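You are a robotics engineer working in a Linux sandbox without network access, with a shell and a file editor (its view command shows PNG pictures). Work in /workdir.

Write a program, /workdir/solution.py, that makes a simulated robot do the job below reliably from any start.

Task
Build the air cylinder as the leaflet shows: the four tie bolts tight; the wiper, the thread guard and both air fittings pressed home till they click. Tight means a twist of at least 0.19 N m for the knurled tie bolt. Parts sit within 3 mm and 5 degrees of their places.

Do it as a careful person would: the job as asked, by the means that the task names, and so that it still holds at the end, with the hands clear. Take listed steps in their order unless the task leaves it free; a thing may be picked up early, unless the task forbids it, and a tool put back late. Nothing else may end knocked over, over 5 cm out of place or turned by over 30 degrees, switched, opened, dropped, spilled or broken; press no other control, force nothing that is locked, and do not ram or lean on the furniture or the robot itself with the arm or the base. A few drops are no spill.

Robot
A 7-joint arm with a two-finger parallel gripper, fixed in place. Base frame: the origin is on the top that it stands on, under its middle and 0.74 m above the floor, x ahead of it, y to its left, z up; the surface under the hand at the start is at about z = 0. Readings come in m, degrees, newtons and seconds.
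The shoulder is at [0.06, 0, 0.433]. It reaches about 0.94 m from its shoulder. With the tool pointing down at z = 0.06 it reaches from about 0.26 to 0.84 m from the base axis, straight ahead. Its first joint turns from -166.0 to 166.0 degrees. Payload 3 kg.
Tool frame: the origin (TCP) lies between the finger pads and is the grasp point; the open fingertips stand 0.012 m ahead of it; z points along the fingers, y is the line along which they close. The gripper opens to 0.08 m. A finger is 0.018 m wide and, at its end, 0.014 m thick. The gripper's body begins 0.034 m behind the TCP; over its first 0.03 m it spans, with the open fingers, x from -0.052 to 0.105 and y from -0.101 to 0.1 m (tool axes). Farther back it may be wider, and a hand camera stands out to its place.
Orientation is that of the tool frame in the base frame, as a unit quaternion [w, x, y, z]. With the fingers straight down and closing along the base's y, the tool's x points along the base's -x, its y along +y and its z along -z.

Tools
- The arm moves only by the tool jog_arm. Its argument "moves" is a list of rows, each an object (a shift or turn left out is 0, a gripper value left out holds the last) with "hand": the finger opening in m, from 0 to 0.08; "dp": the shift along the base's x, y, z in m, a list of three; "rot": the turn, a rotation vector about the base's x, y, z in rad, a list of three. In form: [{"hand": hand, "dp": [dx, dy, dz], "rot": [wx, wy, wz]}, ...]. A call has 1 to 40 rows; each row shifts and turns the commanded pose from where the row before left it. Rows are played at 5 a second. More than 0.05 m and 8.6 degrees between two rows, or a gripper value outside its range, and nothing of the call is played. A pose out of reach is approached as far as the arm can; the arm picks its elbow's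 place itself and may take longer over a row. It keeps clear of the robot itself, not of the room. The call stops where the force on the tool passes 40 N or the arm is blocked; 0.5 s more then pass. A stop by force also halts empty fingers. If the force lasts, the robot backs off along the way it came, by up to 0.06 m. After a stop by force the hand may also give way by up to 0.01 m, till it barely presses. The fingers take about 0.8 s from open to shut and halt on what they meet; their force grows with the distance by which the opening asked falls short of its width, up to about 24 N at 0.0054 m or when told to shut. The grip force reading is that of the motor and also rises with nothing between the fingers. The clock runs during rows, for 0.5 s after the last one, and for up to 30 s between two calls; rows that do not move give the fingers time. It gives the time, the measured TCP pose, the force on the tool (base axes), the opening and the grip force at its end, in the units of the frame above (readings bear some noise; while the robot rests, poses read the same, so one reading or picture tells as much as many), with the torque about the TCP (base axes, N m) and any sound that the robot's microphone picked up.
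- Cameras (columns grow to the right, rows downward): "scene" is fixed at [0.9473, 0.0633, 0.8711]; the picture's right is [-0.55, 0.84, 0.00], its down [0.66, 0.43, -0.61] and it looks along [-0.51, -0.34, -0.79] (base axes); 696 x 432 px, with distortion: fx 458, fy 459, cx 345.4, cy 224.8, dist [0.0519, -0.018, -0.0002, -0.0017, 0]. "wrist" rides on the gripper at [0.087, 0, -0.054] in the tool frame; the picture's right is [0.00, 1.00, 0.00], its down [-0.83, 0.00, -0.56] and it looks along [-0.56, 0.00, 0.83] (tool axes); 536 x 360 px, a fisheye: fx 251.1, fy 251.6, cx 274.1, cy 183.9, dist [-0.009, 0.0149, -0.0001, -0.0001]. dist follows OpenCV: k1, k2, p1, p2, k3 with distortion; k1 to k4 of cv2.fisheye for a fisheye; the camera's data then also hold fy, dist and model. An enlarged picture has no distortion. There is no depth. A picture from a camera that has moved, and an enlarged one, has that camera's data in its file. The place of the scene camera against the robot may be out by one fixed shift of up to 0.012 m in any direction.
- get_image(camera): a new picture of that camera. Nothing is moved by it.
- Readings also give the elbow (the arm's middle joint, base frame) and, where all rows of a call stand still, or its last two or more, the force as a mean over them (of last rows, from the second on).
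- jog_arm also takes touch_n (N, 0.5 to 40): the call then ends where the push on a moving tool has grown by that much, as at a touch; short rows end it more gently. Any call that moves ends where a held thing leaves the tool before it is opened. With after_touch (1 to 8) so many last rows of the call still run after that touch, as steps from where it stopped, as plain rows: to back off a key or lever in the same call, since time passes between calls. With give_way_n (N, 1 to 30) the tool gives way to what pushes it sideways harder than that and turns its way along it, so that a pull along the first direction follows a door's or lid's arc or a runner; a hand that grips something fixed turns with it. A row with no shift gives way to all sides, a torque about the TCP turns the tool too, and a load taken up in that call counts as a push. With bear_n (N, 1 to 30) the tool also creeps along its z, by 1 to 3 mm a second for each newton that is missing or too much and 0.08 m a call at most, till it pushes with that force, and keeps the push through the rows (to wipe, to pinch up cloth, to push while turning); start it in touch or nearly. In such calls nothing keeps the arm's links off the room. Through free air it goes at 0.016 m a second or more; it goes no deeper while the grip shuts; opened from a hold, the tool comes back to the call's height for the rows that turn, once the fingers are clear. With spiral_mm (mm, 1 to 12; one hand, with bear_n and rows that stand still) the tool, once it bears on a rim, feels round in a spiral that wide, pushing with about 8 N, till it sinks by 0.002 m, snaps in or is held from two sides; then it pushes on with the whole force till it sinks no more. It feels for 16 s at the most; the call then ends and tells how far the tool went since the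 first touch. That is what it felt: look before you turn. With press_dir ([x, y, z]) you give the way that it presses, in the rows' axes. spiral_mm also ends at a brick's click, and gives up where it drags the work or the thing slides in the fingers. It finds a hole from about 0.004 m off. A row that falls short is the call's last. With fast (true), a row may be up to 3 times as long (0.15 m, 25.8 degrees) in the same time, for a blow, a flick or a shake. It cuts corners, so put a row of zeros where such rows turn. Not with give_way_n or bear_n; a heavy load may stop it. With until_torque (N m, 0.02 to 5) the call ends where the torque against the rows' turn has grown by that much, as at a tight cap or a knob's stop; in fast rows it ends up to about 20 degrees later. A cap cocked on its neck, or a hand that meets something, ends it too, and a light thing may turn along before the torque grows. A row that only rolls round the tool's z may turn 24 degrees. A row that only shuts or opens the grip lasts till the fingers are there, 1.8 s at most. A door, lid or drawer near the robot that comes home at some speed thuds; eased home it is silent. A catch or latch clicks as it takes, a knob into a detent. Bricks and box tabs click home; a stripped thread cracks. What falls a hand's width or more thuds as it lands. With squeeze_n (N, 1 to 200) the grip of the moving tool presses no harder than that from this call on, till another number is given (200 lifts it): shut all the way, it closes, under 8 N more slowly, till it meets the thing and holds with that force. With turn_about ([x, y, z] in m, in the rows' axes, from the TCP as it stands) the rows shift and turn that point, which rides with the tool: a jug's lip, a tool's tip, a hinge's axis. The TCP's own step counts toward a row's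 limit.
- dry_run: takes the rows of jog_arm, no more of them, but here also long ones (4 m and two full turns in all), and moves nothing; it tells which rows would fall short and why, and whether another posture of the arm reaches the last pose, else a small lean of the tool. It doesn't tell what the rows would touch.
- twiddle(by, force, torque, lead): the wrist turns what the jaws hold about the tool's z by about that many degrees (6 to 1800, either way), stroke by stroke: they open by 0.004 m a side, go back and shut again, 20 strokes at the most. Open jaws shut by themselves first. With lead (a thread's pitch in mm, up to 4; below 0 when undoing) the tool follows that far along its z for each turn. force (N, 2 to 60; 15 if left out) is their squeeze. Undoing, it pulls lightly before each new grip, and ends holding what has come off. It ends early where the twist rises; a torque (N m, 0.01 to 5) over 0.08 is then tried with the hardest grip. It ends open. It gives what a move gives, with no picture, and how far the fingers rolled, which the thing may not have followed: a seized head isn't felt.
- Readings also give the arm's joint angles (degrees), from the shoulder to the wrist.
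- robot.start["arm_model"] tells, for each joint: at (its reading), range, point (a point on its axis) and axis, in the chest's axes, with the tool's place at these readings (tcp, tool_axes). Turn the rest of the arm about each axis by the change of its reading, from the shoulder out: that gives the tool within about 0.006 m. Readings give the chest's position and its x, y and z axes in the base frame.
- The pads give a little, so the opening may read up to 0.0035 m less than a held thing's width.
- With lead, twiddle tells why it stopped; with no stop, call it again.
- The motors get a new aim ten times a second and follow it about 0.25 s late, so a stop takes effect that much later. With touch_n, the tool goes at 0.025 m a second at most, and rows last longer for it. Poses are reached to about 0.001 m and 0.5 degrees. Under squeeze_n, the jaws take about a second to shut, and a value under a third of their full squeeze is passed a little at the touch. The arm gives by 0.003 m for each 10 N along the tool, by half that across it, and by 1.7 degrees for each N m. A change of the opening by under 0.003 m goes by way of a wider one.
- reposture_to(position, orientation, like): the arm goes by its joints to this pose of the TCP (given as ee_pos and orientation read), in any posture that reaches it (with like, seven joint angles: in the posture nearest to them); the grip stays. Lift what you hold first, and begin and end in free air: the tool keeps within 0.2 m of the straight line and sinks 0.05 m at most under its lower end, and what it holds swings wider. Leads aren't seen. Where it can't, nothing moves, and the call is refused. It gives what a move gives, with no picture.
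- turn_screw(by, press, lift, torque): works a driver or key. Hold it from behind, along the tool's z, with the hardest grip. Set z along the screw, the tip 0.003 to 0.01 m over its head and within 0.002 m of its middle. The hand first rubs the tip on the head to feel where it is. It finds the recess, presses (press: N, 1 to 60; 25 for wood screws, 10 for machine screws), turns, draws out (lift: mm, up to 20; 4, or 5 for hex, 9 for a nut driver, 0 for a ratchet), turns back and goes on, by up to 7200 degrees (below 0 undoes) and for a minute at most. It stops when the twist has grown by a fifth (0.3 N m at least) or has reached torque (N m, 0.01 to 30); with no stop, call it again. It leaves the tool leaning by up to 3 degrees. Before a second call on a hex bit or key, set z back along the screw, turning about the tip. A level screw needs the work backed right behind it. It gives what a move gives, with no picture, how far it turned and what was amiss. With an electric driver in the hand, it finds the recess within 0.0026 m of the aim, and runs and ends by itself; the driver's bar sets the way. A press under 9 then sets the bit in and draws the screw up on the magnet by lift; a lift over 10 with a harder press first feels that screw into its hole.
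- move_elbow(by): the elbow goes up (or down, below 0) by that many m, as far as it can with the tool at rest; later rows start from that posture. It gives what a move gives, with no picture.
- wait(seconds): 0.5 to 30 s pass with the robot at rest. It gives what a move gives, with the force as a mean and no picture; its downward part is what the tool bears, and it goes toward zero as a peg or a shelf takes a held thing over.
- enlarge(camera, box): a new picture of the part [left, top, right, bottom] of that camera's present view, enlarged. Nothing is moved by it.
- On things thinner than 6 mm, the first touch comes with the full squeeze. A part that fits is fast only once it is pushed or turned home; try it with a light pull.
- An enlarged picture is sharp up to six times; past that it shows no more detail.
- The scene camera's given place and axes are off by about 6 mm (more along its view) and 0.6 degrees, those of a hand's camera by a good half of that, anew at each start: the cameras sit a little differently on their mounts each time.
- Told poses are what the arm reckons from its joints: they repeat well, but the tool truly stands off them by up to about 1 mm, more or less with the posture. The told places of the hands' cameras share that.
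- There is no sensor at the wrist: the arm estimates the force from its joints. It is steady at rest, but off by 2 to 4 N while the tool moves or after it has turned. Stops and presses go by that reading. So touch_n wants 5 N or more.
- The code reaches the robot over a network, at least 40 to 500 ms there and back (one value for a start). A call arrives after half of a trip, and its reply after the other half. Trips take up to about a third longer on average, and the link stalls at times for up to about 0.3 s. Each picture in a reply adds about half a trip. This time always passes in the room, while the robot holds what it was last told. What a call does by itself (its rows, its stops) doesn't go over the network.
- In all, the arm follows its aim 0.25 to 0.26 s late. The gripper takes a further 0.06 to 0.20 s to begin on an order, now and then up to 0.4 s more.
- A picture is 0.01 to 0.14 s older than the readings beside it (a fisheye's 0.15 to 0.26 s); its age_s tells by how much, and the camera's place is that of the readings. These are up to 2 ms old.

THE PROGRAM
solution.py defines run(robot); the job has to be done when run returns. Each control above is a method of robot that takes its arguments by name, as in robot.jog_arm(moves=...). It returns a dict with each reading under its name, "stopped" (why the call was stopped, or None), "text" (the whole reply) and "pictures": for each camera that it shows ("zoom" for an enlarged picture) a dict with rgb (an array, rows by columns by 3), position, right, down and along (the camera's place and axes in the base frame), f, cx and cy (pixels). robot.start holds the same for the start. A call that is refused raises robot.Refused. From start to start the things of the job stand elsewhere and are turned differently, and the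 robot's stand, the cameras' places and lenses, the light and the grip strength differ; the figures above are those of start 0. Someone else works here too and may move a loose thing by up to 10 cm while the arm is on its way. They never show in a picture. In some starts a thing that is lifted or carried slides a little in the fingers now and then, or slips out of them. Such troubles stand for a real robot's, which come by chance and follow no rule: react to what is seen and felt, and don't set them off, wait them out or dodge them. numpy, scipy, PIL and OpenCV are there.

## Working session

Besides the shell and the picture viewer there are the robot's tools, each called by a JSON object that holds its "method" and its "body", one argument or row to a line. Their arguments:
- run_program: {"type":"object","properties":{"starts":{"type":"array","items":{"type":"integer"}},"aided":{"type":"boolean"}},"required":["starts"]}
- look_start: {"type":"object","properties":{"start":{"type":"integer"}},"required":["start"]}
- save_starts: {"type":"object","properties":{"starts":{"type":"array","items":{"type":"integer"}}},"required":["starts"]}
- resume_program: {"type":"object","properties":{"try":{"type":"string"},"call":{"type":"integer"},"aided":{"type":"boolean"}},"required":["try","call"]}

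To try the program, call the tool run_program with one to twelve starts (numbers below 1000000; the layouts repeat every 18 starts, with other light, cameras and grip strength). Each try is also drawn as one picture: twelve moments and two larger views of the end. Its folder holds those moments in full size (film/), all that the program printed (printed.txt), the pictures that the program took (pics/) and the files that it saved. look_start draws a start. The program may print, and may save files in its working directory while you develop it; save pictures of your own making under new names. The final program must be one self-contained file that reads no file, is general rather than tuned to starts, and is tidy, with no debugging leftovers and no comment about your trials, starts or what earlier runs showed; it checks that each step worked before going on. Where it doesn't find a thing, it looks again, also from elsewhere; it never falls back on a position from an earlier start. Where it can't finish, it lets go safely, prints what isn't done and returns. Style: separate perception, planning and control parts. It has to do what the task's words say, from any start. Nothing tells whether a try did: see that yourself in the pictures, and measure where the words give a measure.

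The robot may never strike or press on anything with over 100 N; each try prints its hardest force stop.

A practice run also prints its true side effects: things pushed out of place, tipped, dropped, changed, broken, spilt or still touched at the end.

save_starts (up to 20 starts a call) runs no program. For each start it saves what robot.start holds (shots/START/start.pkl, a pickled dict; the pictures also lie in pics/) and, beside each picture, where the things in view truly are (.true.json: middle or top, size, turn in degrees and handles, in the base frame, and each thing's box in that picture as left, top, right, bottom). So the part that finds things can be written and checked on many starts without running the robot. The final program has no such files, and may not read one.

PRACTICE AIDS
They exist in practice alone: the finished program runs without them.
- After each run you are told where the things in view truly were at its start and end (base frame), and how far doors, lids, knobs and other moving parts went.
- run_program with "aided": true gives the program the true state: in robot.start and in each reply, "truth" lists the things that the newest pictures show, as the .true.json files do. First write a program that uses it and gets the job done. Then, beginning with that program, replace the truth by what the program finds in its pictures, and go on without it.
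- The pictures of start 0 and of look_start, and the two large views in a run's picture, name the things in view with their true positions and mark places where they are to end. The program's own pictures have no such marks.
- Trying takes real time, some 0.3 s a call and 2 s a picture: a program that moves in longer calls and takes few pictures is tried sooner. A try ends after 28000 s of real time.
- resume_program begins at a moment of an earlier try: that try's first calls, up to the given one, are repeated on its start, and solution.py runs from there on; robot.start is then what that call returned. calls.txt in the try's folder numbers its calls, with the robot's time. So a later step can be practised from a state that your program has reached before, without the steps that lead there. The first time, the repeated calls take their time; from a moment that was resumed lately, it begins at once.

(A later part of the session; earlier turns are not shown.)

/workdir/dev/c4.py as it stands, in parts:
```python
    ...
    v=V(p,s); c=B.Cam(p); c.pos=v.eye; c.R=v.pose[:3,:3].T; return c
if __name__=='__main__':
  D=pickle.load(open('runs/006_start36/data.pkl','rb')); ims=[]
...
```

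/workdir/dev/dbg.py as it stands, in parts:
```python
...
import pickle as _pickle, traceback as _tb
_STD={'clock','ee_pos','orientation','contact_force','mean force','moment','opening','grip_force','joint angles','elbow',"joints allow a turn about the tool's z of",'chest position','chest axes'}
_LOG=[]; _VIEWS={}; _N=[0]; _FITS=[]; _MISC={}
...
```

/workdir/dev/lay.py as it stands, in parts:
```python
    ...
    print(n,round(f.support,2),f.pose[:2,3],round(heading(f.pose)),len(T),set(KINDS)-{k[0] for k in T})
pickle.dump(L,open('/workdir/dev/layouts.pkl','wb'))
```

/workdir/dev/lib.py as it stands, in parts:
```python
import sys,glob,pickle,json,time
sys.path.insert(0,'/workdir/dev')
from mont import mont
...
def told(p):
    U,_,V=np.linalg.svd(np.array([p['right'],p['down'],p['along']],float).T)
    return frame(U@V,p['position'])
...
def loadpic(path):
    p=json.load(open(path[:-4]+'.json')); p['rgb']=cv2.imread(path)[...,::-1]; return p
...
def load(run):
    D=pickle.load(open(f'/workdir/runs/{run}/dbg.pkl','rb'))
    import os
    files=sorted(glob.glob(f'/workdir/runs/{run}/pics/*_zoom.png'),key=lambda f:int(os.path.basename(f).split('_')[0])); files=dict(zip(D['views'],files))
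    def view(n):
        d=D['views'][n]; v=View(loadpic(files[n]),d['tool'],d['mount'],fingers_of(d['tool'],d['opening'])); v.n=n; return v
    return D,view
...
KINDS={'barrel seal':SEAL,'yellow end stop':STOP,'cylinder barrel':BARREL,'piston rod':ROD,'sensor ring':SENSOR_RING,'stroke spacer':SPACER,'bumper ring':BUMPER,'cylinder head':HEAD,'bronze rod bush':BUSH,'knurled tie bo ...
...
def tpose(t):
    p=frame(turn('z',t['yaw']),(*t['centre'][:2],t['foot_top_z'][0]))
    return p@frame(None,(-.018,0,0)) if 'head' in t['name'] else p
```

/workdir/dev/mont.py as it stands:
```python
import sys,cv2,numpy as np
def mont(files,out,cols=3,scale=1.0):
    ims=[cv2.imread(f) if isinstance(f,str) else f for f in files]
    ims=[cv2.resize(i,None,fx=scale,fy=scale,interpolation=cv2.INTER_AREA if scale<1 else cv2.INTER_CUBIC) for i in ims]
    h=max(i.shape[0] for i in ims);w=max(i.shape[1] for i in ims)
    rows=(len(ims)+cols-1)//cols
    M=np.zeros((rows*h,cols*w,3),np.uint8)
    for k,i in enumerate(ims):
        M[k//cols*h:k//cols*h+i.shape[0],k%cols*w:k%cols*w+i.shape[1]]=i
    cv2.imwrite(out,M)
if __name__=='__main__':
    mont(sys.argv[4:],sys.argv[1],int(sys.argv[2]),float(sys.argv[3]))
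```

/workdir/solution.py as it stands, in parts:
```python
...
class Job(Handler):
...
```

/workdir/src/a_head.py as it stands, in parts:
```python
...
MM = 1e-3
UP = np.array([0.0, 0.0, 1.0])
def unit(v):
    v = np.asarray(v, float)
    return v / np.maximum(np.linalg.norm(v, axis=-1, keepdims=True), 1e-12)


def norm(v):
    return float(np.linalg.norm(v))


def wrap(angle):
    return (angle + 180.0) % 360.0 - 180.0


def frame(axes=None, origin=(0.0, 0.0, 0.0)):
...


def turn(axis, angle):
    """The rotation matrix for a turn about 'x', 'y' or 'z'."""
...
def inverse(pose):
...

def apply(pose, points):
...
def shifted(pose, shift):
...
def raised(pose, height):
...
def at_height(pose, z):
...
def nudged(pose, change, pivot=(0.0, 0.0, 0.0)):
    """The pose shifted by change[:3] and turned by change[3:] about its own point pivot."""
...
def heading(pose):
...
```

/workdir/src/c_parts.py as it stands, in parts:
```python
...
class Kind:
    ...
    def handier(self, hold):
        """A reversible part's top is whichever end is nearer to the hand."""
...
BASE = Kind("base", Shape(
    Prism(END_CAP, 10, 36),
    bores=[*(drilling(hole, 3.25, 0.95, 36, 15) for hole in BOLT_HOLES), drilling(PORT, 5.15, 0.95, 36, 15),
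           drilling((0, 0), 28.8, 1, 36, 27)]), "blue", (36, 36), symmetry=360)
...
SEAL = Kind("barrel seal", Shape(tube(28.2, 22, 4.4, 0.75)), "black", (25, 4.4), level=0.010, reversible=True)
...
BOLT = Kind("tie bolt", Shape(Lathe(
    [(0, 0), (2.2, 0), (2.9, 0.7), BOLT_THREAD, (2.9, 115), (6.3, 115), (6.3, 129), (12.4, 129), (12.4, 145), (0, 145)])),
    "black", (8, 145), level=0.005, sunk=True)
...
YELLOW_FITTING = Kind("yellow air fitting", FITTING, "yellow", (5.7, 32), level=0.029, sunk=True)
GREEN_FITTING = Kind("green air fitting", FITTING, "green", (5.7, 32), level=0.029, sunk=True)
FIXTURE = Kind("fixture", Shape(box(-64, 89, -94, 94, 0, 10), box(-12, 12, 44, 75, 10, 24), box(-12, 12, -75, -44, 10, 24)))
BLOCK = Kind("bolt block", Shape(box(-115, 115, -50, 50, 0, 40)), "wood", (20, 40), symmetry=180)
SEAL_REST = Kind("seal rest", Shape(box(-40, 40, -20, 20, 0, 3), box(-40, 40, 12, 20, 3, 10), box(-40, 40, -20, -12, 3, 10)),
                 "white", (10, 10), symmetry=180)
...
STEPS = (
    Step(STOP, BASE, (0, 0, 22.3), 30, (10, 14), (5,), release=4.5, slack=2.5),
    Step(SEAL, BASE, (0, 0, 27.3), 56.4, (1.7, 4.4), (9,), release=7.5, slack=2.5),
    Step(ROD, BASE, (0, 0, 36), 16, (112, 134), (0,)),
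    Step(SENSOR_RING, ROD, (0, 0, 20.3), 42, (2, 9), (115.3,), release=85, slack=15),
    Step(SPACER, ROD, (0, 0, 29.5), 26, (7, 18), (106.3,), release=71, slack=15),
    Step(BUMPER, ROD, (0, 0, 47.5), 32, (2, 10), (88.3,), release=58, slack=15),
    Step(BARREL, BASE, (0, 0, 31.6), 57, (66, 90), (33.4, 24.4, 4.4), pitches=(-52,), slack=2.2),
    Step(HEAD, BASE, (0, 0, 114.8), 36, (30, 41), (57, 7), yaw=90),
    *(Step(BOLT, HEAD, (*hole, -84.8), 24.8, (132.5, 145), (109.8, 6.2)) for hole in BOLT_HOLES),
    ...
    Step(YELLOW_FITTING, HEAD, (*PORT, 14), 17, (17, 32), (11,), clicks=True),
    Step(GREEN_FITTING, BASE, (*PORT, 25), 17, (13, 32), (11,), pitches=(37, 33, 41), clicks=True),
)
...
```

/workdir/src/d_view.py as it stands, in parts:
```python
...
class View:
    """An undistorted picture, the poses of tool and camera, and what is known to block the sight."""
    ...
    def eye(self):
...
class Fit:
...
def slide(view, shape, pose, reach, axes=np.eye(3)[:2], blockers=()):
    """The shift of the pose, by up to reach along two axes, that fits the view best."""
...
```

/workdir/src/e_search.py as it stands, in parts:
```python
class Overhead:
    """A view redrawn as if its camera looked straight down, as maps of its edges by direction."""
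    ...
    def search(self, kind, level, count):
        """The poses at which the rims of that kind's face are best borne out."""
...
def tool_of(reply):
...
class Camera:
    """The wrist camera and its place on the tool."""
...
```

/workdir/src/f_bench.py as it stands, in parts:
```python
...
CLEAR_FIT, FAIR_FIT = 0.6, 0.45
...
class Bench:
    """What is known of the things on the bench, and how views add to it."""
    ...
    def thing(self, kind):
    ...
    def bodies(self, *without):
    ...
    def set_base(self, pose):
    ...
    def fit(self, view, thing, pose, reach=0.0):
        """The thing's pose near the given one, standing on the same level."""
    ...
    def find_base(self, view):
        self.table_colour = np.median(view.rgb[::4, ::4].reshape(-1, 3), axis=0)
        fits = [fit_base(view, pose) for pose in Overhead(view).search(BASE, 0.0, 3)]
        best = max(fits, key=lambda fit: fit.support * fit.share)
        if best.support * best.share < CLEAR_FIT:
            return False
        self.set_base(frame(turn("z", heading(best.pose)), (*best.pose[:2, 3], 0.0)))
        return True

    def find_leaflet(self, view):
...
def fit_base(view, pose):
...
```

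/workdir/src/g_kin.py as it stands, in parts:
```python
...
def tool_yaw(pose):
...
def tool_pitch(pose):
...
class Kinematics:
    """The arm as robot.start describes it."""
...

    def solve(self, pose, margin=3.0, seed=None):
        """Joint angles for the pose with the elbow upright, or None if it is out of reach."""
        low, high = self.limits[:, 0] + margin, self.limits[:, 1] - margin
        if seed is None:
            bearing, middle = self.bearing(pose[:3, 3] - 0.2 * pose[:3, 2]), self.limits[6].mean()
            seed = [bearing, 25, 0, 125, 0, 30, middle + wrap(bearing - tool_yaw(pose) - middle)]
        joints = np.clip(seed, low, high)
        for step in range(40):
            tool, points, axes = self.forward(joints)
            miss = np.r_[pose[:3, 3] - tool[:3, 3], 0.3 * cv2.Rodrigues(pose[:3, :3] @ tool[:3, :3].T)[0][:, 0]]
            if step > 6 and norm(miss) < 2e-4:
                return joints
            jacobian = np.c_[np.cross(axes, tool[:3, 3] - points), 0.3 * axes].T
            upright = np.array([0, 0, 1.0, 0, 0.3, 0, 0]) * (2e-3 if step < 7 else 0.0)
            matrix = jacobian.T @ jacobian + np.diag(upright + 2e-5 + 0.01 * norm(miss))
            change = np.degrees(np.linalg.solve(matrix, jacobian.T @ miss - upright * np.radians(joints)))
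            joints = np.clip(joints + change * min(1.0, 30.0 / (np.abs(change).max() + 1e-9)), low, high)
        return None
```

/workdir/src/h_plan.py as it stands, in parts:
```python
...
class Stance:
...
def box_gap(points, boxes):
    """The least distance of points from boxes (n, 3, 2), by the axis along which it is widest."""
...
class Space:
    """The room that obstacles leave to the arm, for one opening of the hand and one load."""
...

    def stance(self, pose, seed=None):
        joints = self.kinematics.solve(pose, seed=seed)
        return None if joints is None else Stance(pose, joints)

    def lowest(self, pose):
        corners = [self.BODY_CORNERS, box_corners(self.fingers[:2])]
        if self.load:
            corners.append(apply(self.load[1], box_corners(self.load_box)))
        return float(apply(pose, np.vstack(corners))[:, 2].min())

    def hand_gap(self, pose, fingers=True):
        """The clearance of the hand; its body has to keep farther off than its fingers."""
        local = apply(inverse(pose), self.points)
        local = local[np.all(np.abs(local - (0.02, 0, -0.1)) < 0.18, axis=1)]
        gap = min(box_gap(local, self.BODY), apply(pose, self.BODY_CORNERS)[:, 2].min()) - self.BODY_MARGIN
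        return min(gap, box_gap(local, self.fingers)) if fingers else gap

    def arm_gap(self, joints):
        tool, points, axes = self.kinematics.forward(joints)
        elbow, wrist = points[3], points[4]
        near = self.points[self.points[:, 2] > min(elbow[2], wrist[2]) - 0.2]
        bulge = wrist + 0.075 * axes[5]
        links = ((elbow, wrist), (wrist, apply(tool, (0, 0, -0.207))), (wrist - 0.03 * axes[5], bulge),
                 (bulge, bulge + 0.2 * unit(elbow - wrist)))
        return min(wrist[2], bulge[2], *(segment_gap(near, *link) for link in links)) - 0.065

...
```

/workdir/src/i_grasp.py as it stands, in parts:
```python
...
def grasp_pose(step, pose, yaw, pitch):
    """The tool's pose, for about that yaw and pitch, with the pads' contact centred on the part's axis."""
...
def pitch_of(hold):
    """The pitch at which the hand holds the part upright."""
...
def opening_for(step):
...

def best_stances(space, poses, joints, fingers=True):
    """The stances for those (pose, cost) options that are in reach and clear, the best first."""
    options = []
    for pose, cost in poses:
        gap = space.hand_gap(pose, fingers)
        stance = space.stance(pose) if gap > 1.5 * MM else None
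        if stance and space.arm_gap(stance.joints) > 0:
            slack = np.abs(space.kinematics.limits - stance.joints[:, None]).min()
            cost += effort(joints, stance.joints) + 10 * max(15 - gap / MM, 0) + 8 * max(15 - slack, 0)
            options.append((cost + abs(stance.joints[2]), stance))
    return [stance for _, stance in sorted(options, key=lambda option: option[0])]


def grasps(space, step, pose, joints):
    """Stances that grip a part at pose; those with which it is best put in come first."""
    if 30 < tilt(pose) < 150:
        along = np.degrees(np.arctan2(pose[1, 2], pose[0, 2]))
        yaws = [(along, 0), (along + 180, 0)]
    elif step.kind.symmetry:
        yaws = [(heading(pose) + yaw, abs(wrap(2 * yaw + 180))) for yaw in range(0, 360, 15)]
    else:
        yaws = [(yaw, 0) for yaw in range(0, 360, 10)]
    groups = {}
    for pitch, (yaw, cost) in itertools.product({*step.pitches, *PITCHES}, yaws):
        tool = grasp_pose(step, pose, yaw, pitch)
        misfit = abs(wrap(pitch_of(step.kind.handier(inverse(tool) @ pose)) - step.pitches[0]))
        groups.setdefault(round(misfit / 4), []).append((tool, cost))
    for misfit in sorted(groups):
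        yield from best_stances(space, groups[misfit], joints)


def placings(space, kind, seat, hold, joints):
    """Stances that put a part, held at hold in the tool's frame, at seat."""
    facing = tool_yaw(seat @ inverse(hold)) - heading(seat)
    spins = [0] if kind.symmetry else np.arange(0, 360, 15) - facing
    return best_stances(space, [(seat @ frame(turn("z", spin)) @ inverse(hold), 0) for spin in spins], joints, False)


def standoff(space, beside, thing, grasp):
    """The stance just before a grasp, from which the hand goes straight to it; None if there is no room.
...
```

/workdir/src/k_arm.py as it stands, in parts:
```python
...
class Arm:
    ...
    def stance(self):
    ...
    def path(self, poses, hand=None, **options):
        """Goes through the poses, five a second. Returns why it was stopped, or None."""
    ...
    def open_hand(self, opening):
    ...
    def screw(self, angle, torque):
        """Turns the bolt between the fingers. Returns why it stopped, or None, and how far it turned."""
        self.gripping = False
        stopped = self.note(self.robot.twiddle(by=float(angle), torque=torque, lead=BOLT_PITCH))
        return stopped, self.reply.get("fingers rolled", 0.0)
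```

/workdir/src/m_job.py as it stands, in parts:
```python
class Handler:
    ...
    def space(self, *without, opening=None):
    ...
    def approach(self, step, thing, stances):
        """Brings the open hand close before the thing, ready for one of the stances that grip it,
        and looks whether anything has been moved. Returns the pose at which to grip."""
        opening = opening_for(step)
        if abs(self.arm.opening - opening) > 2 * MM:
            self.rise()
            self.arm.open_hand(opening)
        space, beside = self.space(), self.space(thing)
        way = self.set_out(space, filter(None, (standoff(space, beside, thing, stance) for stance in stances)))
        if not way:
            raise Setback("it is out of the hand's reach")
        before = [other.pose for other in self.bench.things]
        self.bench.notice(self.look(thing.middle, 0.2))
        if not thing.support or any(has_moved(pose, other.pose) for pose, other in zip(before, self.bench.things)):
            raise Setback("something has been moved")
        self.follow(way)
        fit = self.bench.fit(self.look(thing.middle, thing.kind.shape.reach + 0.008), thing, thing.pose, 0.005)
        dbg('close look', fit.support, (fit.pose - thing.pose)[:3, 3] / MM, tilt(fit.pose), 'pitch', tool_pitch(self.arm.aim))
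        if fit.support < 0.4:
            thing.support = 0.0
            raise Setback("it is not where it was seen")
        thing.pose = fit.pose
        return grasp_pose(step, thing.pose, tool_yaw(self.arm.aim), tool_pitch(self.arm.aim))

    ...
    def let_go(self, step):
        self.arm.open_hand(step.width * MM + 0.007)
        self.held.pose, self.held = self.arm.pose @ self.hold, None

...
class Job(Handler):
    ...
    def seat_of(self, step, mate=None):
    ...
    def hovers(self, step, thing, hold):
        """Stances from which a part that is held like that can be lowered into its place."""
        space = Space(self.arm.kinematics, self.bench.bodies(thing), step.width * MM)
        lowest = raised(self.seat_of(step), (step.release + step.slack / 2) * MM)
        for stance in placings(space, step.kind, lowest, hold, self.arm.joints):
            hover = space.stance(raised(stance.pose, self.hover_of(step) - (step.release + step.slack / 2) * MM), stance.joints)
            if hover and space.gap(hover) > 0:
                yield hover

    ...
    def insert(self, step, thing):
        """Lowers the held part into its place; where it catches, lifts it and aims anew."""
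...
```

```bash
cd /workdir && cat > dev/mock.py <<'E'
# kinematic mock: runs the job's logic and planner on the saved layouts, with perception stubbed
import sys; sys.path.insert(0,'/workdir/dev')
from lib import *
import lib
L=pickle.load(open('/workdir/dev/layouts.pkl','rb'))
LOG=[]
lib.dbg=lambda *a: LOG.append(a)
class Robot:
    class Refused(Exception): pass
    def __init__(s,n):
        s.start=pickle.load(open(f'/workdir/shots/{n}/start.pkl','rb')); s.k=Kinematics(s.start); s.p=tool_of(s.start); s.q=np.array(s.start['joint angles']); s.w=.08; s.n=0
    def rep(s,st=None,text='',**k):
        s.n+=1
        return dict(ee_pos=s.p[:3,3].copy(),orientation=np.roll(Rotation.from_matrix(s.p[:3,:3]).as_quat(),1),opening=s.w,stopped=st,text=text,contact_force=[0,0,0],**{'joint angles':s.q,'mean force':[0,0,0]},**k)
    def wait(s,seconds): return s.rep()
    def reposture_to(s,position,orientation,like):
        s.p=tool_of(dict(ee_pos=position,orientation=orientation)); s.q=np.array(like); return s.rep()
    def twiddle(s,by,torque,lead): s.w=.0377; return s.rep('the twist at the wrist rose to the torque asked for',**{'fingers rolled':10.})
    def jog_arm(s,moves,**o):
        assert len(moves)<=40; st=None; j=s.job
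        for m in moves:
            assert norm(m.get('dp',0))<=.05 and norm(m.get('rot',0))<.15,m
            s.p=nudged(s.p,np.r_[m.get('dp',[0,0,0]),m.get('rot',[0,0,0])])
            if 'hand' in m: s.w=m['hand'] or s.step.width*MM
        text=''
        if j.held and 'touch_n' in o:
            d=(s.p@j.hold-j.seat_of(s.step))[:3,3]
            if norm(d[:2])<.01 and d[2]<0: s.p=raised(s.p,-d[2]); st="touch on the row's line"; text='heard: click'*s.step.clicks
        q=s.k.solve(s.p,0,s.q)
        if q is None: print('UNREACHABLE',s.step.kind.name,s.p[:3,3])
        else: s.q=q
        return s.rep(st,text)
class V:
    def __init__(s,tool): s.tool=tool
Camera.take=lambda s,tool,*a: V(tool)
Bench.notice=lambda *a,**k: None
Bench.fit=lambda s,v,t,p,r=0: Fit(p,.8,1)
lib.refine=lambda v,s,p,*a,**k: Fit(p,.8,1)
lib.slide=lambda v,s,p,*a,**k: Fit(p,.8,1)
lib.fit_held=lambda v,s,h,*a,**k: Fit(v.tool@h,.8,1)
lib.fit_thread=lambda v,p: p
def setup(n):
    r=Robot(n); j=r.job=Job(r); b=j.bench; b.set_base(L[n]['base']); r.step=STEPS[0]
    for t in L[n]['things']:
        th=next((x for x in b.parts if x.kind is KINDS.get(t['name']) and x.pose is None),None)
        if th: th.pose,th.support=tpose(t),.8
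    P=np.array([t.pose[:3,3] for t in b.parts if t.kind is BOLT]); c=P.mean(0); x=unit((P[0]-c)*(1,1,0)); y=np.cross(UP,x); g=b.thing(GREEN_FITTING).pose
    if (g[:3,3]-c)@y<0: x,y=-x,-y
    b.thing(BLOCK).pose=frame(np.c_[x,y,UP],(c+.06*y/2)*(1,1,0))
    ye=b.thing(YELLOW_FITTING); ye.pose=shifted(g,-2*x*((g[:3,3]-c)@x)); ye.support=.8
    b.thing(SEAL_REST).pose=at_height(b.thing(SEAL).pose,0)
    return r,j
if __name__=='__main__':
  for n in map(int,sys.argv[1:]):
    r,j=setup(n); t0=time.time(); out=[]
    for i,st in enumerate(STEPS):
        r.step=st; LOG.clear()
        try: j.do(i)
        except Setback as e: print('  FAIL',st.kind.name,e); j.held=None; j.arm.gripping=False; j.bench.parts[i].pose=j.seat_of(st); j.bench.parts[i].loose=False
        out.append('/'.join(str(round(a[-1])) for a in LOG if a[0]=='close look'))
    print(n,' '.join(out),'calls',r.n,'cpu %.0f'%(time.time()-t0),flush=True)
E
python3 dev/mock.py 0 1 2 4 5 7 8 9 10 11 12 13
```

```text
cylinder head there is no way to its place
  FAIL cylinder head there is no way to its place
green air fitting there is no way to its place
  FAIL green air fitting there is no way to its place
0 0 0 0 0 0 0 -52 0 0 0 0 0 0 0 -10 0 37 calls 327 cpu 14
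bumper ring it is out of the hand's reach
bumper ring it is out of the hand's reach
bumper ring it is out of the hand's reach
cylinder head there is no way to its place
  FAIL cylinder head there is no way to its place
green air fitting there is no way to its place
  FAIL green air fitting there is no way to its place
1 0 0 18 18 0  -52 0 0 0 0 -10 0 0 0 0 37 calls 311 cpu 20
cylinder barrel there is no way to its place
  FAIL cylinder barrel there is no way to its place
cylinder head there is no way to its place
  FAIL cylinder head there is no way to its place
tie bolt there is no way to its place
  FAIL tie bolt there is no way to its place
yellow air fitting there is no way to its place
  FAIL yellow air fitting there is no way to its place
green air fitting there is no way to its place
  FAIL green air fitting there is no way to its place
2 0 0 0 0 -10 0 -43 25 0 0 0 0 0 18 0 0 37 calls 304 cpu 19
bumper ring it is out of the hand's reach
bumper ring it is out of the hand's reach
bumper ring it is out of the hand's reach
cylinder head there is no way to its place
  FAIL cylinder head there is no way to its place
green air fitting there is no way to its place
  FAIL green air fitting there is no way to its place
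4 0 0 0 0 10  -52 0 0 0 0 0 0 -38 0 0 37 calls 310 cpu 17
green air fitting there is no way to its place
  FAIL green air fitting there is no way to its place
5 0 0 0 -10 0 0 -52 -30 0 0 0 0 0 0 -10 0 37 calls 340 cpu 20
green air fitting there is no way to its place
  FAIL green air fitting there is no way to its place
7 0 0 0 0 0 0 -52 18 0 0 0 0 -43 0 0 0 37 calls 335 cpu 19
green air fitting there is no way to its place
  FAIL green air fitting there is no way to its place
8 0 0 18 0 0 0 -52 25 0 0 0 0 18 0 0 0 37 calls 338 cpu 24
green air fitting there is no way to its place
  FAIL green air fitting there is no way to its place
9 0 0 18 0 10 0 -52 18 0 0 0 0 0 0 0 0 37 calls 335 cpu 17
cylinder head there is no way to its place
  FAIL cylinder head there is no way to its place
green air fitting there is no way to its place
  FAIL green air fitting there is no way to its place
10 0 0 0 18 0 0 -52 0 0 0 0 0 -30 0 0 0 37 calls 327 cpu 16
yellow end stop it is out of the hand's reach
yellow end stop it is out of the hand's reach
yellow end stop it is out of the hand's reach
piston rod it is out of the hand's reach
piston rod it is out of the hand's reach
piston rod it is out of the hand's reach
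sensor ring there is no way to its place
  FAIL sensor ring there is no way to its place
stroke spacer it is out of the hand's reach
stroke spacer it is out of the hand's reach
stroke spacer it is out of the hand's reach
bumper ring there is no way to its place
  FAIL bumper ring there is no way to its place
cylinder barrel it is out of the hand's reach
cylinder barrel it is out of the hand's reach
cylinder barrel it is out of the hand's reach
UNREACHABLE rod wiper [0.3216 0.2806 0.167 ]
UNREACHABLE rod wiper [0.3216 0.2806 0.167 ]
UNREACHABLE rod wiper [0.3216 0.2806 0.167 ]
UNREACHABLE rod wiper [0.3216 0.2806 0.167 ]
UNREACHABLE rod wiper [0.3216 0.2806 0.167 ]
UNREACHABLE rod wiper [0.3216 0.2806 0.167 ]
red thread guard it is out of the hand's reach
red thread guard it is out of the hand's reach
red thread guard it is out of the hand's reach
green air fitting there is no way to its place
  FAIL green air fitting there is no way to its place
11  0  0  0  -10 0 0 0 0 0 18  0 37 calls 244 cpu 40
green air fitting there is no way to its place
  FAIL green air fitting there is no way to its place
12 0 0 0 0 0 -10 -52 10 0 0 0 0 -10 -10 -10 0 37 calls 338 cpu 24
cylinder head there is no way to its place
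  FAIL cylinder head there is no way to its place
green air fitting there is no way to its place
  FAIL green air fitting there is no way to its place
13 0 0 0 0 0 18 -52 0 0 0 0 0 -30 -10 0 0 37 calls 328 cpu 18
```

```bash
cd /workdir && cat > dev/p2.py <<'E'
from mock import *
def upto(n,k):
    r,j=setup(n)
    for i in range(k): t=j.bench.parts[i]; t.pose=j.seat_of(STEPS[i]); t.loose=False
    return r,j,STEPS[k],j.bench.parts[k]
def who(j,pose,opening,*wo,fingers=True):
    return sorted((round(Space(j.arm.kinematics,[t.body],opening).hand_gap(pose,fingers)/MM,1),t.kind.name) for t in j.bench.things if t.pose is not None and t not in wo)[:2]
if __name__=='__main__':
  for k,ps in ((16,(25,30,33,37,41,45,50,-60,-70,-80)),(6,(-38,-43,-48,-52,-56,-65,45,55)),(15,(0,20,42,-48)),(12,(0,20,42,-43)),(13,(0,42,-43)),(7,(0,42,-43)),(0,(0,20,42,-43)),(3,(0,42,-43))):
    r,j,st,th=upto(0,k); print(st.kind.name)
    for p in ps:
        seat=raised(j.seat_of(st),st.release*MM); sp=Space(j.arm.kinematics,j.bench.bodies(*[t for t in j.bench.things if t.loose]),st.width*MM+.007)
        G=[(sp.hand_gap(grasp_pose(st,seat,y,p),False)/MM,y) for y in range(0,360,15)]; g,y=max(G)
        print('  ',p,'best %.1f'%g,'n ok',sum(a>1.5 for a,_ in G),'with fingers',sum(sp.hand_gap(grasp_pose(st,seat,y,p))>0 for y in range(0,360,15)),who(j,grasp_pose(st,seat,y,p),st.width*MM,th,fingers=False)[0], 'load gap',)
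  for n in (1,4):
    r,j,st,th=upto(n,5); print(th.pose[:3,3],apply(inverse(j.bench.base.pose),th.pose[:3,3]))
    sp=j.space(th,opening=opening_for(st)); G=list(itertools.islice(grasps(sp,st,th.pose,j.arm.joints),40)); print([(round(tool_pitch(g.pose)),round(tool_yaw(g.pose)),standoff(j.space(opening=opening_for(st)),sp,th,g) is not None) for g in G])
E
cd dev; python3 p2.py
```

```text
green air fitting
   25 best -10.4 n ok 0 with fingers 0 (-10.4, 'cylinder head') load gap
   30 best -5.7 n ok 0 with fingers 0 (-5.7, 'cylinder head') load gap
   33 best -3.1 n ok 0 with fingers 0 (-3.1, 'cylinder head') load gap
   37 best 0.2 n ok 0 with fingers 1 (0.2, 'cylinder head') load gap
   41 best 3.3 n ok 1 with fingers 1 (3.3, 'cylinder head') load gap
   45 best 3.3 n ok 3 with fingers 5 (np.float64(3.3), 'barrel seal') load gap
   50 best -6.4 n ok 0 with fingers 0 (np.float64(-6.4), 'barrel seal') load gap
   -60 best 7.3 n ok 7 with fingers 9 (7.3, 'cylinder head') load gap
   -70 best 11.4 n ok 5 with fingers 9 (np.float64(11.4), 'barrel seal') load gap
   -80 best 0.2 n ok 0 with fingers 5 (np.float64(0.2), 'barrel seal') load gap
cylinder barrel
   -38 best -5.1 n ok 0 with fingers 0 (-5.1, 'piston rod') load gap
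   -43 best -1.0 n ok 0 with fingers 0 (-1.0, 'piston rod') load gap
   -48 best 2.6 n ok 12 with fingers 24 (2.6, 'piston rod') load gap
   -52 best 5.1 n ok 24 with fingers 24 (5.1, 'piston rod') load gap
   -56 best 6.5 n ok 24 with fingers 24 (6.5, 'piston rod') load gap
   -65 best 8.5 n ok 24 with fingers 24 (8.5, 'piston rod') load gap
   45 best -10.1 n ok 0 with fingers 0 (-10.1, 'piston rod') load gap
   55 best -1.7 n ok 0 with fingers 0 (-1.7, 'piston rod') load gap
yellow air fitting
   0 best 8.5 n ok 14 with fingers 2 (8.5, 'red thread guard') load gap
   20 best 20.8 n ok 12 with fingers 3 (20.8, 'tie bolt') load gap
   42 best 30.2 n ok 7 with fingers 5 (30.2, 'tie bolt') load gap
   -48 best 31.1 n ok 7 with fingers 5 (31.1, 'cylinder head') load gap
bronze rod bush
   0 best 12.8 n ok 24 with fingers 24 (12.8, 'piston rod') load gap
   20 best 12.2 n ok 24 with fingers 12 (12.2, 'tie bolt') load gap
   42 best 1.8 n ok 8 with fingers 4 (1.8, 'tie bolt') load gap
   -43 best 1.4 n ok 0 with fingers 4 (1.4, 'tie bolt') load gap
rod wiper
   0 best 8.3 n ok 24 with fingers 12 (8.3, 'piston rod') load gap
   42 best -1.4 n ok 0 with fingers 0 (-1.4, 'tie bolt') load gap
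   -43 best -1.7 n ok 0 with fingers 0 (-1.7, 'tie bolt') load gap
cylinder head
   0 best 0.3 n ok 0 with fingers 24 (0.3, 'piston rod') load gap
   42 best 8.2 n ok 24 with fingers 24 (8.2, 'piston rod') load gap
   -43 best 8.5 n ok 24 with fingers 24 (8.5, 'piston rod') load gap
yellow end stop
   0 best 41.8 n ok 24 with fingers 24 (-8.6, 'cylinder barrel') load gap
   20 best 27.8 n ok 24 with fingers 24 (-2.7, 'cylinder barrel') load gap
   42 best 8.1 n ok 12 with fingers 16 (np.float64(8.1), 'barrel seal') load gap
   -43 best 13.8 n ok 24 with fingers 24 (-4.3, 'cylinder barrel') load gap
sensor ring
   0 best -1.2 n ok 0 with fingers 0 (-1.2, 'piston rod') load gap
   42 best 6.9 n ok 24 with fingers 24 (6.9, 'piston rod') load gap
   -43 best 7.2 n ok 24 with fingers 24 (7.2, 'piston rod') load gap
[0.494 0.486 0.   ] [-0.1668 -0.0062  0.    ]
[]
[0.548 0.621 0.   ] [-0.2152 -0.2438  0.    ]
[]
```

```bash
cd /workdir/dev && cat > p3.py <<'E'
from p2 import *
for n in (1,4):
    r,j,st,th=upto(n,5)
    for y in range(0,360,30):
        g=grasp_pose(st,th.pose,y,0); print(n,y,who(j,g,opening_for(st),th))
    D,_=load(f'008_start{n}'); print(D['base'][:3,3],heading(D['base']),[ (apply(inverse(D['base']),f[2][:3,3]),f[3]) for f in D['fits'] if f[1]=='LEAFLET'])
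E
python3 p3.py
```

```text
1 0 [(8.2, 'leaflet'), (20.0, 'base')]
1 30 [(-5.4, 'leaflet'), (20.0, 'base')]
1 60 [(-19.9, 'leaflet'), (13.5, 'base')]
1 90 [(-23.0, 'leaflet'), (15.8, 'base')]
1 120 [(-19.9, 'leaflet'), (13.0, 'base')]
1 150 [(-16.2, 'leaflet'), (33.0, 'fixture')]
1 180 [(-12.9, 'leaflet'), (24.5, 'cylinder barrel')]
1 210 [(-16.2, 'leaflet'), (33.0, 'fixture')]
1 240 [(-19.9, 'leaflet'), (13.5, 'base')]
1 270 [(-23.0, 'leaflet'), (15.8, 'base')]
1 300 [(-19.9, 'leaflet'), (13.0, 'base')]
1 330 [(-5.3, 'leaflet'), (20.0, 'base')]
[0.3293 0.4796 0.    ] -179.64488309734932 []
4 0 [(-9.1, 'leaflet'), (33.4, 'cylinder barrel')]
4 30 [(-33.1, 'leaflet'), (np.float64(43.0), 'barrel seal')]
4 60 [(-30.2, 'leaflet'), (np.float64(43.0), 'barrel seal')]
4 90 [(-11.0, 'leaflet'), (37.5, 'cylinder barrel')]
4 120 [(-12.4, 'leaflet'), (np.float64(43.0), 'barrel seal')]
4 150 [(-11.4, 'leaflet'), (np.float64(43.0), 'barrel seal')]
4 180 [(-9.1, 'leaflet'), (np.float64(43.0), 'barrel seal')]
4 210 [(-33.1, 'leaflet'), (np.float64(43.0), 'barrel seal')]
4 240 [(-30.2, 'leaflet'), (np.float64(43.0), 'barrel seal')]
4 270 [(-7.2, 'leaflet'), (37.5, 'cylinder barrel')]
4 300 [(-12.8, 'leaflet'), (np.float64(43.0), 'barrel seal')]
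4 330 [(-11.5, 'leaflet'), (38.9, 'cylinder barrel')]
[0.3303 0.3802 0.    ] 179.7280871077944 []
```

```bash
cd /workdir && python3 - <<'E'
import sys; sys.path.insert(0,'dev')
from mont import mont; import cv2
mont([cv2.imread(f'shots/{n}/pics/000_scene.png') for n in (1,4,3,11)],'pics/a.png',2,1)
E
```

```text
(no output)
```

View /workdir/pics/a.png

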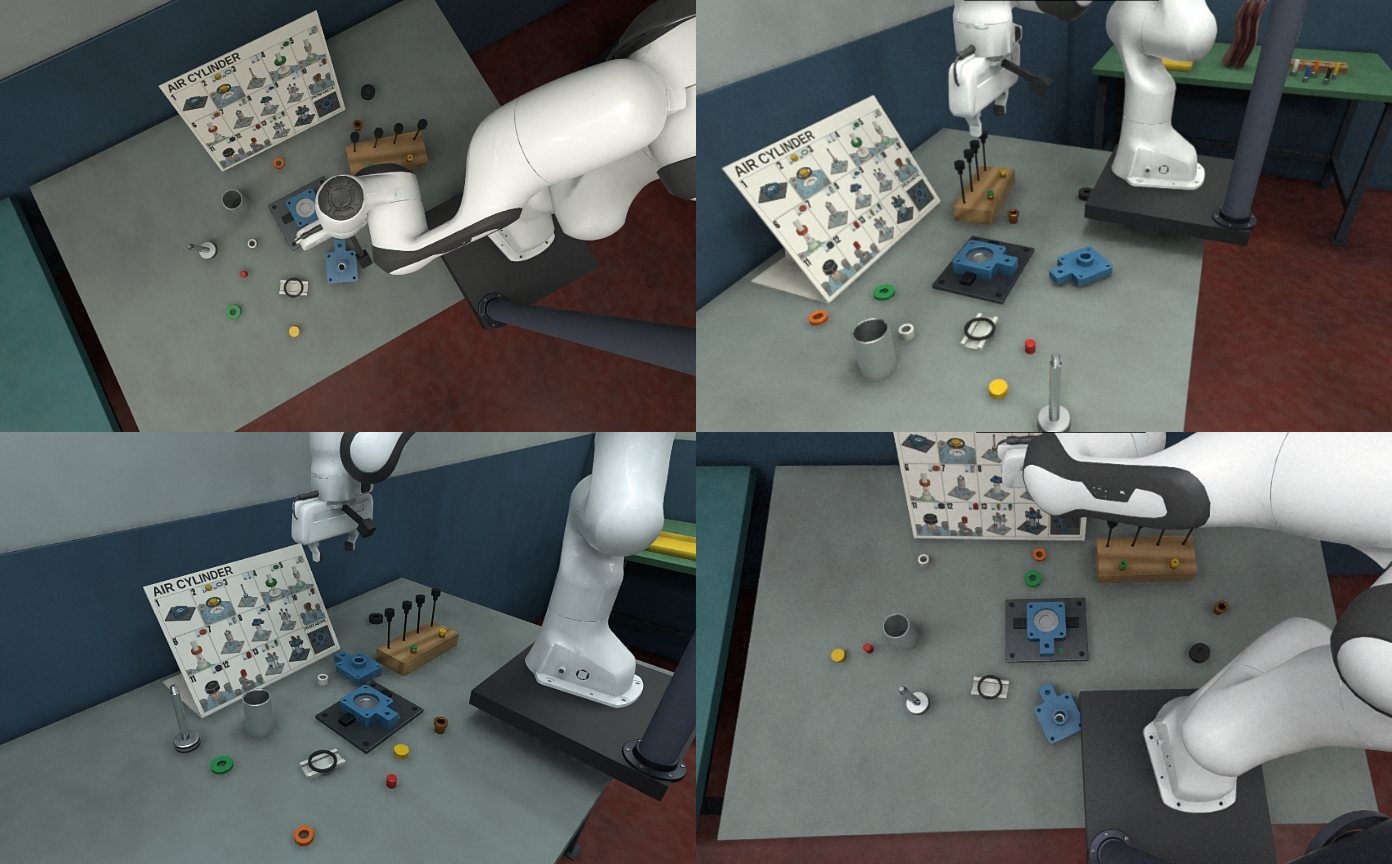

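```bash
cd /workdir/dev && cat > p3.py <<'E'
from p2 import *
r,j,st,th=upto(1,5)
sp=j.space(th,opening=opening_for(st))
for p in (0,10,18):
  for y in (0,10,-10):
    g=grasp_pose(st,th.pose,y,p); s=sp.stance(g); print(p,y,sp.hand_gap(g),s and s.joints, s and sp.arm_gap(s.joints))
print([(t.kind.name,t.loose) for t in j.bench.things if t.pose is not None and norm(t.pose[:3,3]-th.pose[:3,3])<.1])
print(len(list(grasps(sp,st,th.pose,j.arm.joints))))
E
python3 p3.py
```

```text
0 0 0.008242512028128927 [48.2037 59.221   0.0254 93.4059  0.0453 27.3833 48.1388] -0.004959052537201747
0 10 0.00810313226135433 [48.2042 59.224   0.0248 93.3964  0.0443 27.3975 38.14  ] -0.004937842673112355
0 -10 0.0070914128702686445 [48.2042 59.218   0.0252 93.4153  0.0449 27.369  58.1396] -0.004984916165238731
10 0 0.0015651787712868586 [54.8275 58.3435 -6.3408 98.3088 -8.0365 17.4597 59.2828] -0.028759615249056528
10 10 0.000846143001626211 [54.0931 58.1782 -5.6914 99.2136 -6.517  15.3198 47.5369] -0.027375974049059726
10 -10 0.000707396086176479 [55.2042 58.5405 -6.6043 97.2265 -9.2683 19.919  70.5315] -0.029835849224365815
18 0 -0.005591867491491052 [ 63.0924  59.2607 -14.5906 100.9928 -12.9964  10.7601  69.1441] -0.02183088339477307
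18 10 -0.00544408226431554 [ 62.4978  59.1891 -13.9548 102.5319  -8.5426   6.549   54.9039] -0.020172372126832185
18 -10 -0.005820629107151041 [ 62.5918  59.2641 -13.9339  99.0992 -16.6972  15.5904  81.9307] -0.02638921847287705
[('leaflet', False), ('bumper ring', True)]
0
```

```bash
cd /workdir && cat > dev/ed.py <<'E'
def sub(f,a,b):
    f='/workdir/src/'+f if not f.startswith('/') else f
    s=open(f).read(); assert s.count(a)==1,(f,a,s.count(a)); open(f,'w').write(s.replace(a,b))
def between(f,a,b,new):
    f='/workdir/src/'+f if not f.startswith('/') else f
    s=open(f).read(); assert s.count(a)==1,(f,a,s.count(a)); i=s.index(a); k=s.index(b,i+1) if b else len(s); open(f,'w').write(s[:i]+new+s[k:])
E
cd dev; python3 - <<'E'
from ed import *
between('g_kin.py','    def solve(','        for step in range(40)','''    def solve(self, pose, seed=None, swivel=0.0, margin=3.0):
        """Joint angles for the pose, or None if it is out of reach. The elbow leans aside as it does
        in seed or, without one, by swivel."""
        low, high = self.limits[:, 0] + margin, self.limits[:, 1] - margin
        if seed is None:
            bearing, middle = self.bearing(pose[:3, 3] - 0.2 * pose[:3, 2]), self.limits[6].mean()
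            seed = [bearing, 25, swivel, 125, 0, 30, middle + wrap(bearing - tool_yaw(pose) - middle)]
        joints = np.clip(seed, low, high)
''')
sub('g_kin.py','''            upright = np.array([0, 0, 1.0, 0, 0.3, 0, 0]) * (2e-3 if step < 7 else 0.0)
            matrix = jacobian.T @ jacobian + np.diag(upright + 2e-5 + 0.01 * norm(miss))
            change = np.degrees(np.linalg.solve(matrix, jacobian.T @ miss - upright * np.radians(joints)))
''','''            pull = np.array([0, 0, 1.0, 0, 0.3, 0, 0]) * (2e-3 if step < 7 else 0.0)
            matrix = jacobian.T @ jacobian + np.diag(pull + 2e-5 + 0.01 * norm(miss))
            change = np.degrees(np.linalg.solve(matrix, jacobian.T @ miss - pull * np.radians(joints - seed)))
''')
sub('h_plan.py','''    def stance(self, pose, seed=None):
        joints = self.kinematics.solve(pose, seed=seed)
        return None if joints is None else Stance(pose, joints)
''','''    def stance(self, pose, seed=None):
        """The arm at pose with its links clear, near seed if that is given; or None."""
        for swivel in (0, 20, -20, 40, -40) if seed is None else (0,):
            joints = self.kinematics.solve(pose, seed, swivel)
            if joints is None and not swivel:
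                break
            if joints is not None and self.arm_gap(joints) > (0.004 if seed is None else 0):
                return Stance(pose, joints)
        return None
''')
sub('h_plan.py','for link in links)) - 0.065','for link in links)) - 0.062')
sub('h_plan.py','''                return False
        return self.arm_gap(b.joints) > 0
''','''                return False
        return True
''')
sub('i_grasp.py','''def best_stances(space, poses, joints, fingers=True):''','''def best_stances(space, poses, joints):''')
sub('i_grasp.py','''        gap = space.hand_gap(pose, fingers)
        stance = space.stance(pose) if gap > 1.5 * MM else None
        if stance and space.arm_gap(stance.joints) > 0:
''','''        gap = space.hand_gap(pose)
        stance = space.stance(pose) if gap > 0.5 * MM else None
        if stance:
''')
sub('i_grasp.py','for spin in spins], joints, False)','for spin in spins], joints)')
sub('i_grasp.py','''        misfit = abs(wrap(pitch_of(step.kind.handier(inverse(tool) @ pose)) - step.pitches[0]))
        groups.setdefault(round(misfit / 4), []).append((tool, cost))
''','''        misfits = wrap(pitch_of(step.kind.handier(inverse(tool) @ pose)) - np.array(step.pitches))
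        groups.setdefault(round(min(np.abs(misfits) / 4 + np.arange(len(misfits)))), []).append((tool, cost))
''')
sub('h_plan.py','def hand_gap(self, pose, fingers=True):','def hand_gap(self, pose):')
sub('h_plan.py','return min(gap, box_gap(local, self.fingers)) if fingers else gap','return min(gap, box_gap(local, self.fingers))')
sub('c_parts.py','pitches=(37, 33, 41)','pitches=(-62, 43, -68)')
sub('c_parts.py','pitches=(-52,)','pitches=(-52, -48, -60)')
sub('c_parts.py','36, (30, 41)','36, (31, 41)')
sub('c_parts.py','release=85,','release=87,');sub('c_parts.py','release=71,','release=73,');sub('c_parts.py','release=58,','release=60,')
sub('m_job.py','self.bench.bodies(thing), step.width * MM)','self.bench.bodies(thing), step.width * MM + 0.006)')
sub('m_job.py','self.arm.open_hand(step.width * MM + 0.007)','self.arm.open_hand(step.width * MM + 0.006)')
sub('/workdir/dev/mock.py','s.k.solve(s.p,0,s.q)','s.k.solve(s.p,s.q,0,0)')
sub('f_bench.py','''        fits = [fit_base(view, pose) for pose in Overhead(view).search(BASE, 0.0, 3)]
        best = max(fits, key=lambda fit: fit.support * fit.share)
        if best.support * best.share < CLEAR_FIT:
            return False
''','''        fits = [fit_base(view, pose) for pose in Overhead(view).search(BASE, 0.0, 3)]
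        fits = [fit for fit in fits if fit.support * fit.share > CLEAR_FIT]
        fits = [fit for fit in fits if slide(view, FIXTURE.shape, fit.pose, 0.003, blockers=[(BASE.shape, fit.pose)]).support > 0.3]
        if not fits:
            return False
        best = max(fits, key=lambda fit: fit.support * fit.share)
''')
E
cat > p4.py <<'E'
from lib import *
for run in sorted(glob.glob('/workdir/runs/00[89]*')):
    D,view=load(run.split('/')[-1]); v=view(min(D['views']))
    print(run[-10:],[(round(f.support,2),round(f.share,2),round(slide(v, FIXTURE.shape, f.pose, 0.003, blockers=[(BASE.shape, f.pose)]).support,2)) for f in [fit_base(v,p) for p in Overhead(v).search(BASE,0,3)]])
# leaflets and bases for the mock, from the scene pictures
L=pickle.load(open('layouts.pkl','rb'))
for n in range(18):
    p=loadpic(f'/workdir/shots/{n}/pics/000_scene.png'); K=np.array([[p['f'],0,p['cx']],[0,p.get('fy',p['f']),p['cy']],[0,0,1]]); K2=np.array([[p['f']*2,0,p['cx']*2],[0,p['f']*2,p['cy']*2],[0,0,1]]); sz=(p['rgb'].shape[1]*2,p['rgb'].shape[0]*2)
    m=(cv2.fisheye if p.get('model')=='fisheye' else cv2).initUndistortRectifyMap(K,np.array(p.get('dist',[0.]*5)),np.eye(3),K2,sz,cv2.CV_32F)
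    v=View(dict(rgb=cv2.remap(p['rgb'],*m,cv2.INTER_CUBIC),f=K2[0,0],cx=K2[0,2],cy=K2[1,2]),told(p),np.eye(4))
    S=pickle.load(open(f'/workdir/shots/{n}/start.pkl','rb')); e=np.array(S['ee_pos'])
    P=np.array([t['centre'] for t in L[n]['things'] if 'bolt' in t['name']]); d=P[0]-P[-1]; y0=np.degrees(np.arctan2(d[1],d[0]))
    best=max((slide(v,BASE.shape,frame(turn('z',y),(e[0]+dx,e[1]+dy,0)),.04) for y in range(0,360,45) for dx in(-.04,.04) for dy in (-.04,.04)),key=lambda f:f.support+slide(v,FIXTURE.shape,f.pose,.003).support)
    b=Bench(); b.set_base(best.pose); ok=b.find_leaflet(v)
    print(n,round(best.support,2),best.pose[:2,3],round(heading(best.pose)),(best.pose-L[n]['base'])[:2,3],ok,apply(inverse(best.pose),b.leaflet.pose[:3,3]))
    if norm((best.pose-L[n]['base'])[:2,3])>.03 or abs(wrap(heading(best.pose)-heading(L[n]['base'])))>5: L[n]['base']=best.pose
    L[n]['leaflet']=L[n]['base']@inverse(best.pose)@b.leaflet.pose
pickle.dump(L,open('layouts.pkl','wb'))
E
python3 p4.py | sed 's/np.float64//g'; sed -i "s/b.set_base(L\[n\]\['base'\]);/b.set_base(L[n]['base']); b.set_leaflet(L[n]['leaflet']);/" mock.py; (python3 mock.py 0 1 2 3 4 5 6 7 8 | uniq > /tmp/m1 & python3 mock.py 9 10 11 12 13 14 15 16 17 | uniq > /tmp/m2; wait; cat /tmp/m1 /tmp/m2 | grep -v FAIL)
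```

```text
008_start1 [((0.85), 1.0, 0.81), ((0.75), 1.0, 0.1), ((0.43), 0.9, 0.13)]
008_start4 [((0.78), 1.0, 0.77), ((0.62), 1.0, 0.1), ((0.38), 0.84, 0.13)]
008_start5 [((0.73), 1.0, 0.92), ((0.31), 1.0, 0.13), ((0.28), 1.0, 0.32)]
008_start8 [((0.84), 1.0, 0.87), ((0.55), 1.0, 0.08), ((0.32), 1.0, 0.1)]
009_start0 [((0.78), 1.0, 0.76), ((0.63), 1.0, 0.12), ((0.33), 1.0, 0.18)]
009_start3 [((0.8), 1.0, 0.89), ((0.72), 1.0, 0.16), ((0.32), 1.0, 0.2)]
0 0.75 [ 0.4255 -0.3233] 90 [-0.0072  0.0123] True [-0.2041  0.0459  0.0022]
1 0.36 [0.2831 0.3709] 45 [-0.0441 -0.1086] False [-0.2  0.   0. ]
2 0.67 [0.2774 0.2956] 180 [-0.0014  0.0156] True [-0.231  -0.0077 -0.0156]
3 0.42 [0.4115 0.2694] 0 [-0.0355  0.0429] False [-0.2  0.   0. ]
4 0.76 [0.3334 0.3779] 180 [ 0.0014 -0.    ] True [-0.2252  0.0181 -0.0001]
5 0.31 [ 0.5339 -0.2262] -90 [ 0.1035 -0.1928] False [-0.2  0.   0. ]
6 0.24 [0.4899 0.1585] 90 [-0.1151 -0.0113] False [-0.2  0.   0. ]
7 0.24 [0.2828 0.3076] 90 [-0.0446  0.0286] False [-0.2  0.   0. ]
8 0.2 [0.483 0.18 ] 0 [ 0.148  -0.1499] False [-0.2  0.   0. ]
9 0.34 [ 0.3484 -0.4125] -135 [-0.0817 -0.1824] False [-0.2 -0.   0. ]
10 0.21 [ 0.4684 -0.0159] 45 [-0.0343 -0.0533] False [-0.2  0.   0. ]
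11 0.85 [0.3387 0.2815] 180 [0.0161 0.0003] True [-0.2363 -0.1118 -0.0077]
12 0.71 [0.4785 0.0763] 135 [0.0129 0.0022] True [-0.2444 -0.0211 -0.0037]
13 0.28 [0.0763 0.3859] -135 [-0.2049  0.0571] False [-0.2 -0.   0. ]
14 0.15 [ 0.4163 -0.0162] -90 [ 0.0906 -0.2962] False [-0.2  0.   0. ]
15 0.27 [0.5686 0.1317] -45 [-0.0396 -0.1987] False [-0.2  0.   0. ]
16 0.33 [0.4906 0.1348] 90 [-0.0543  0.0142] False [-0.2  0.   0. ]
17 0.25 [ 0.4444 -0.3682] -90 [-0.0878 -0.2528] False [-0.2  0.   0. ]
Still running in the background as job /tmp/bash_jobs.1000/259305f6965c (pid 3036).
```

```bash
kill -- -$(cat /tmp/bash_jobs.1000/259305f6965c/pid); cd /workdir/dev && python3 - <<'E'
from ed import *
sub('f_bench.py','.support > 0.3]','.support > FAIR_FIT]')
E
timeout 200 python3 mock.py 0 4 | uniq; cd /workdir; python3 -c "
import pickle
for n in (0,4): print(pickle.load(open(f'shots/{n}/start.pkl','rb'))['ee_pos'])"
```

```text
green air fitting there is no way to its place
  FAIL green air fitting there is no way to its place
0 0 0 0 0 0 0 -52 0 0 0 0 0 0 0 -10 0 43 calls 333 cpu 22
green air fitting there is no way to its place
  FAIL green air fitting there is no way to its place
4 0 0 0 0 10 10 -52 0 0 0 0 0 0 -38 0 0 43 calls 332 cpu 39
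[0.3822, -0.3333, 0.3419]
[0.2765, 0.4148, 0.3568]
```

```bash
cd /workdir/dev && cat > p3.py <<'E'
from p2 import *
for n in (0,4):
  r,j,st,th=upto(n,16); h=heading(j.bench.base.pose)
  sp=j.space(th,opening=opening_for(st))
  for p in (-62,-55,43):
    print(p,'pick',[(y,round(sp.hand_gap(g)/MM),int(bool(sp.stance(g)))) for y in range(0,360,20) for g in [grasp_pose(st,th.pose,h+y,p)] if sp.hand_gap(g)>-.002])
    sp2=j.space(th,opening=.023)
    print(p,'put',[(y,round(sp2.hand_gap(g)/MM),round(sp2.hand_gap(raised(g,.033))/MM),int(bool(sp2.stance(g)))) for y in range(0,360,15) for g in [grasp_pose(st,j.seat_of(st),h+y,p)] if sp2.hand_gap(g)>-.002])
E
python3 p3.py
```

```text
-62 pick [(0, 3, 0), (20, 3, 0), (40, 2, 0), (60, 2, 0), (340, 2, 1)]
-62 put [(0, 2, 12, 1), (15, 2, 12, 1), (30, 2, 9, 0), (45, 2, -2, 0), (60, 1, -18, 0), (300, 1, -4, 1), (315, 2, 1, 1), (330, 2, 9, 1), (345, 2, 12, 1)]
-55 pick [(0, 2, 0), (20, 2, 0), (40, 2, 0), (60, 2, 0), (340, 2, 1)]
-55 put [(0, 2, 8, 1), (15, 1, 9, 0), (30, 2, 6, 0), (45, 1, -7, 0), (300, -1, -9, 1), (315, 1, -2, 1), (330, 2, 6, 1), (345, 1, 9, 1)]
43 pick [(0, -1, 1), (20, 1, 1), (160, 2, 0), (180, 2, 0), (200, 2, 0), (220, 2, 0), (240, 2, 0)]
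43 put [(180, 2, 8, 1), (195, 1, 6, 0), (210, -1, -1, 0)]
-62 pick [(0, 3, 0), (20, 2, 0), (40, 2, 0), (60, -2, 1), (340, 0, 1)]
-62 put [(0, 2, 12, 1), (15, 2, 12, 1), (30, 2, 9, 0), (45, 2, -2, 0), (60, 1, -18, 0), (300, 1, -4, 1), (315, 2, 1, 1), (330, 2, 9, 1), (345, 2, 12, 1)]
-55 pick [(0, 2, 0), (20, 2, 0), (40, 2, 0), (60, 0, 0), (260, -2, 0), (340, 0, 1)]
-55 put [(0, 2, 8, 1), (15, 1, 9, 1), (30, 2, 6, 0), (45, 1, -7, 0), (300, -1, -9, 1), (315, 1, -2, 1), (330, 2, 6, 1), (345, 1, 9, 1)]
43 pick [(0, 1, 1), (20, -1, 1), (60, 0, 1), (140, 1, 1), (160, 0, 0), (180, 2, 0), (200, 2, 0), (220, 2, 0), (240, 2, 0)]
43 put [(135, -2, -9, 1), (150, -1, -1, 1), (165, 1, 6, 1), (180, 2, 8, 1), (195, 1, 6, 1), (210, -1, -1, 0)]
```

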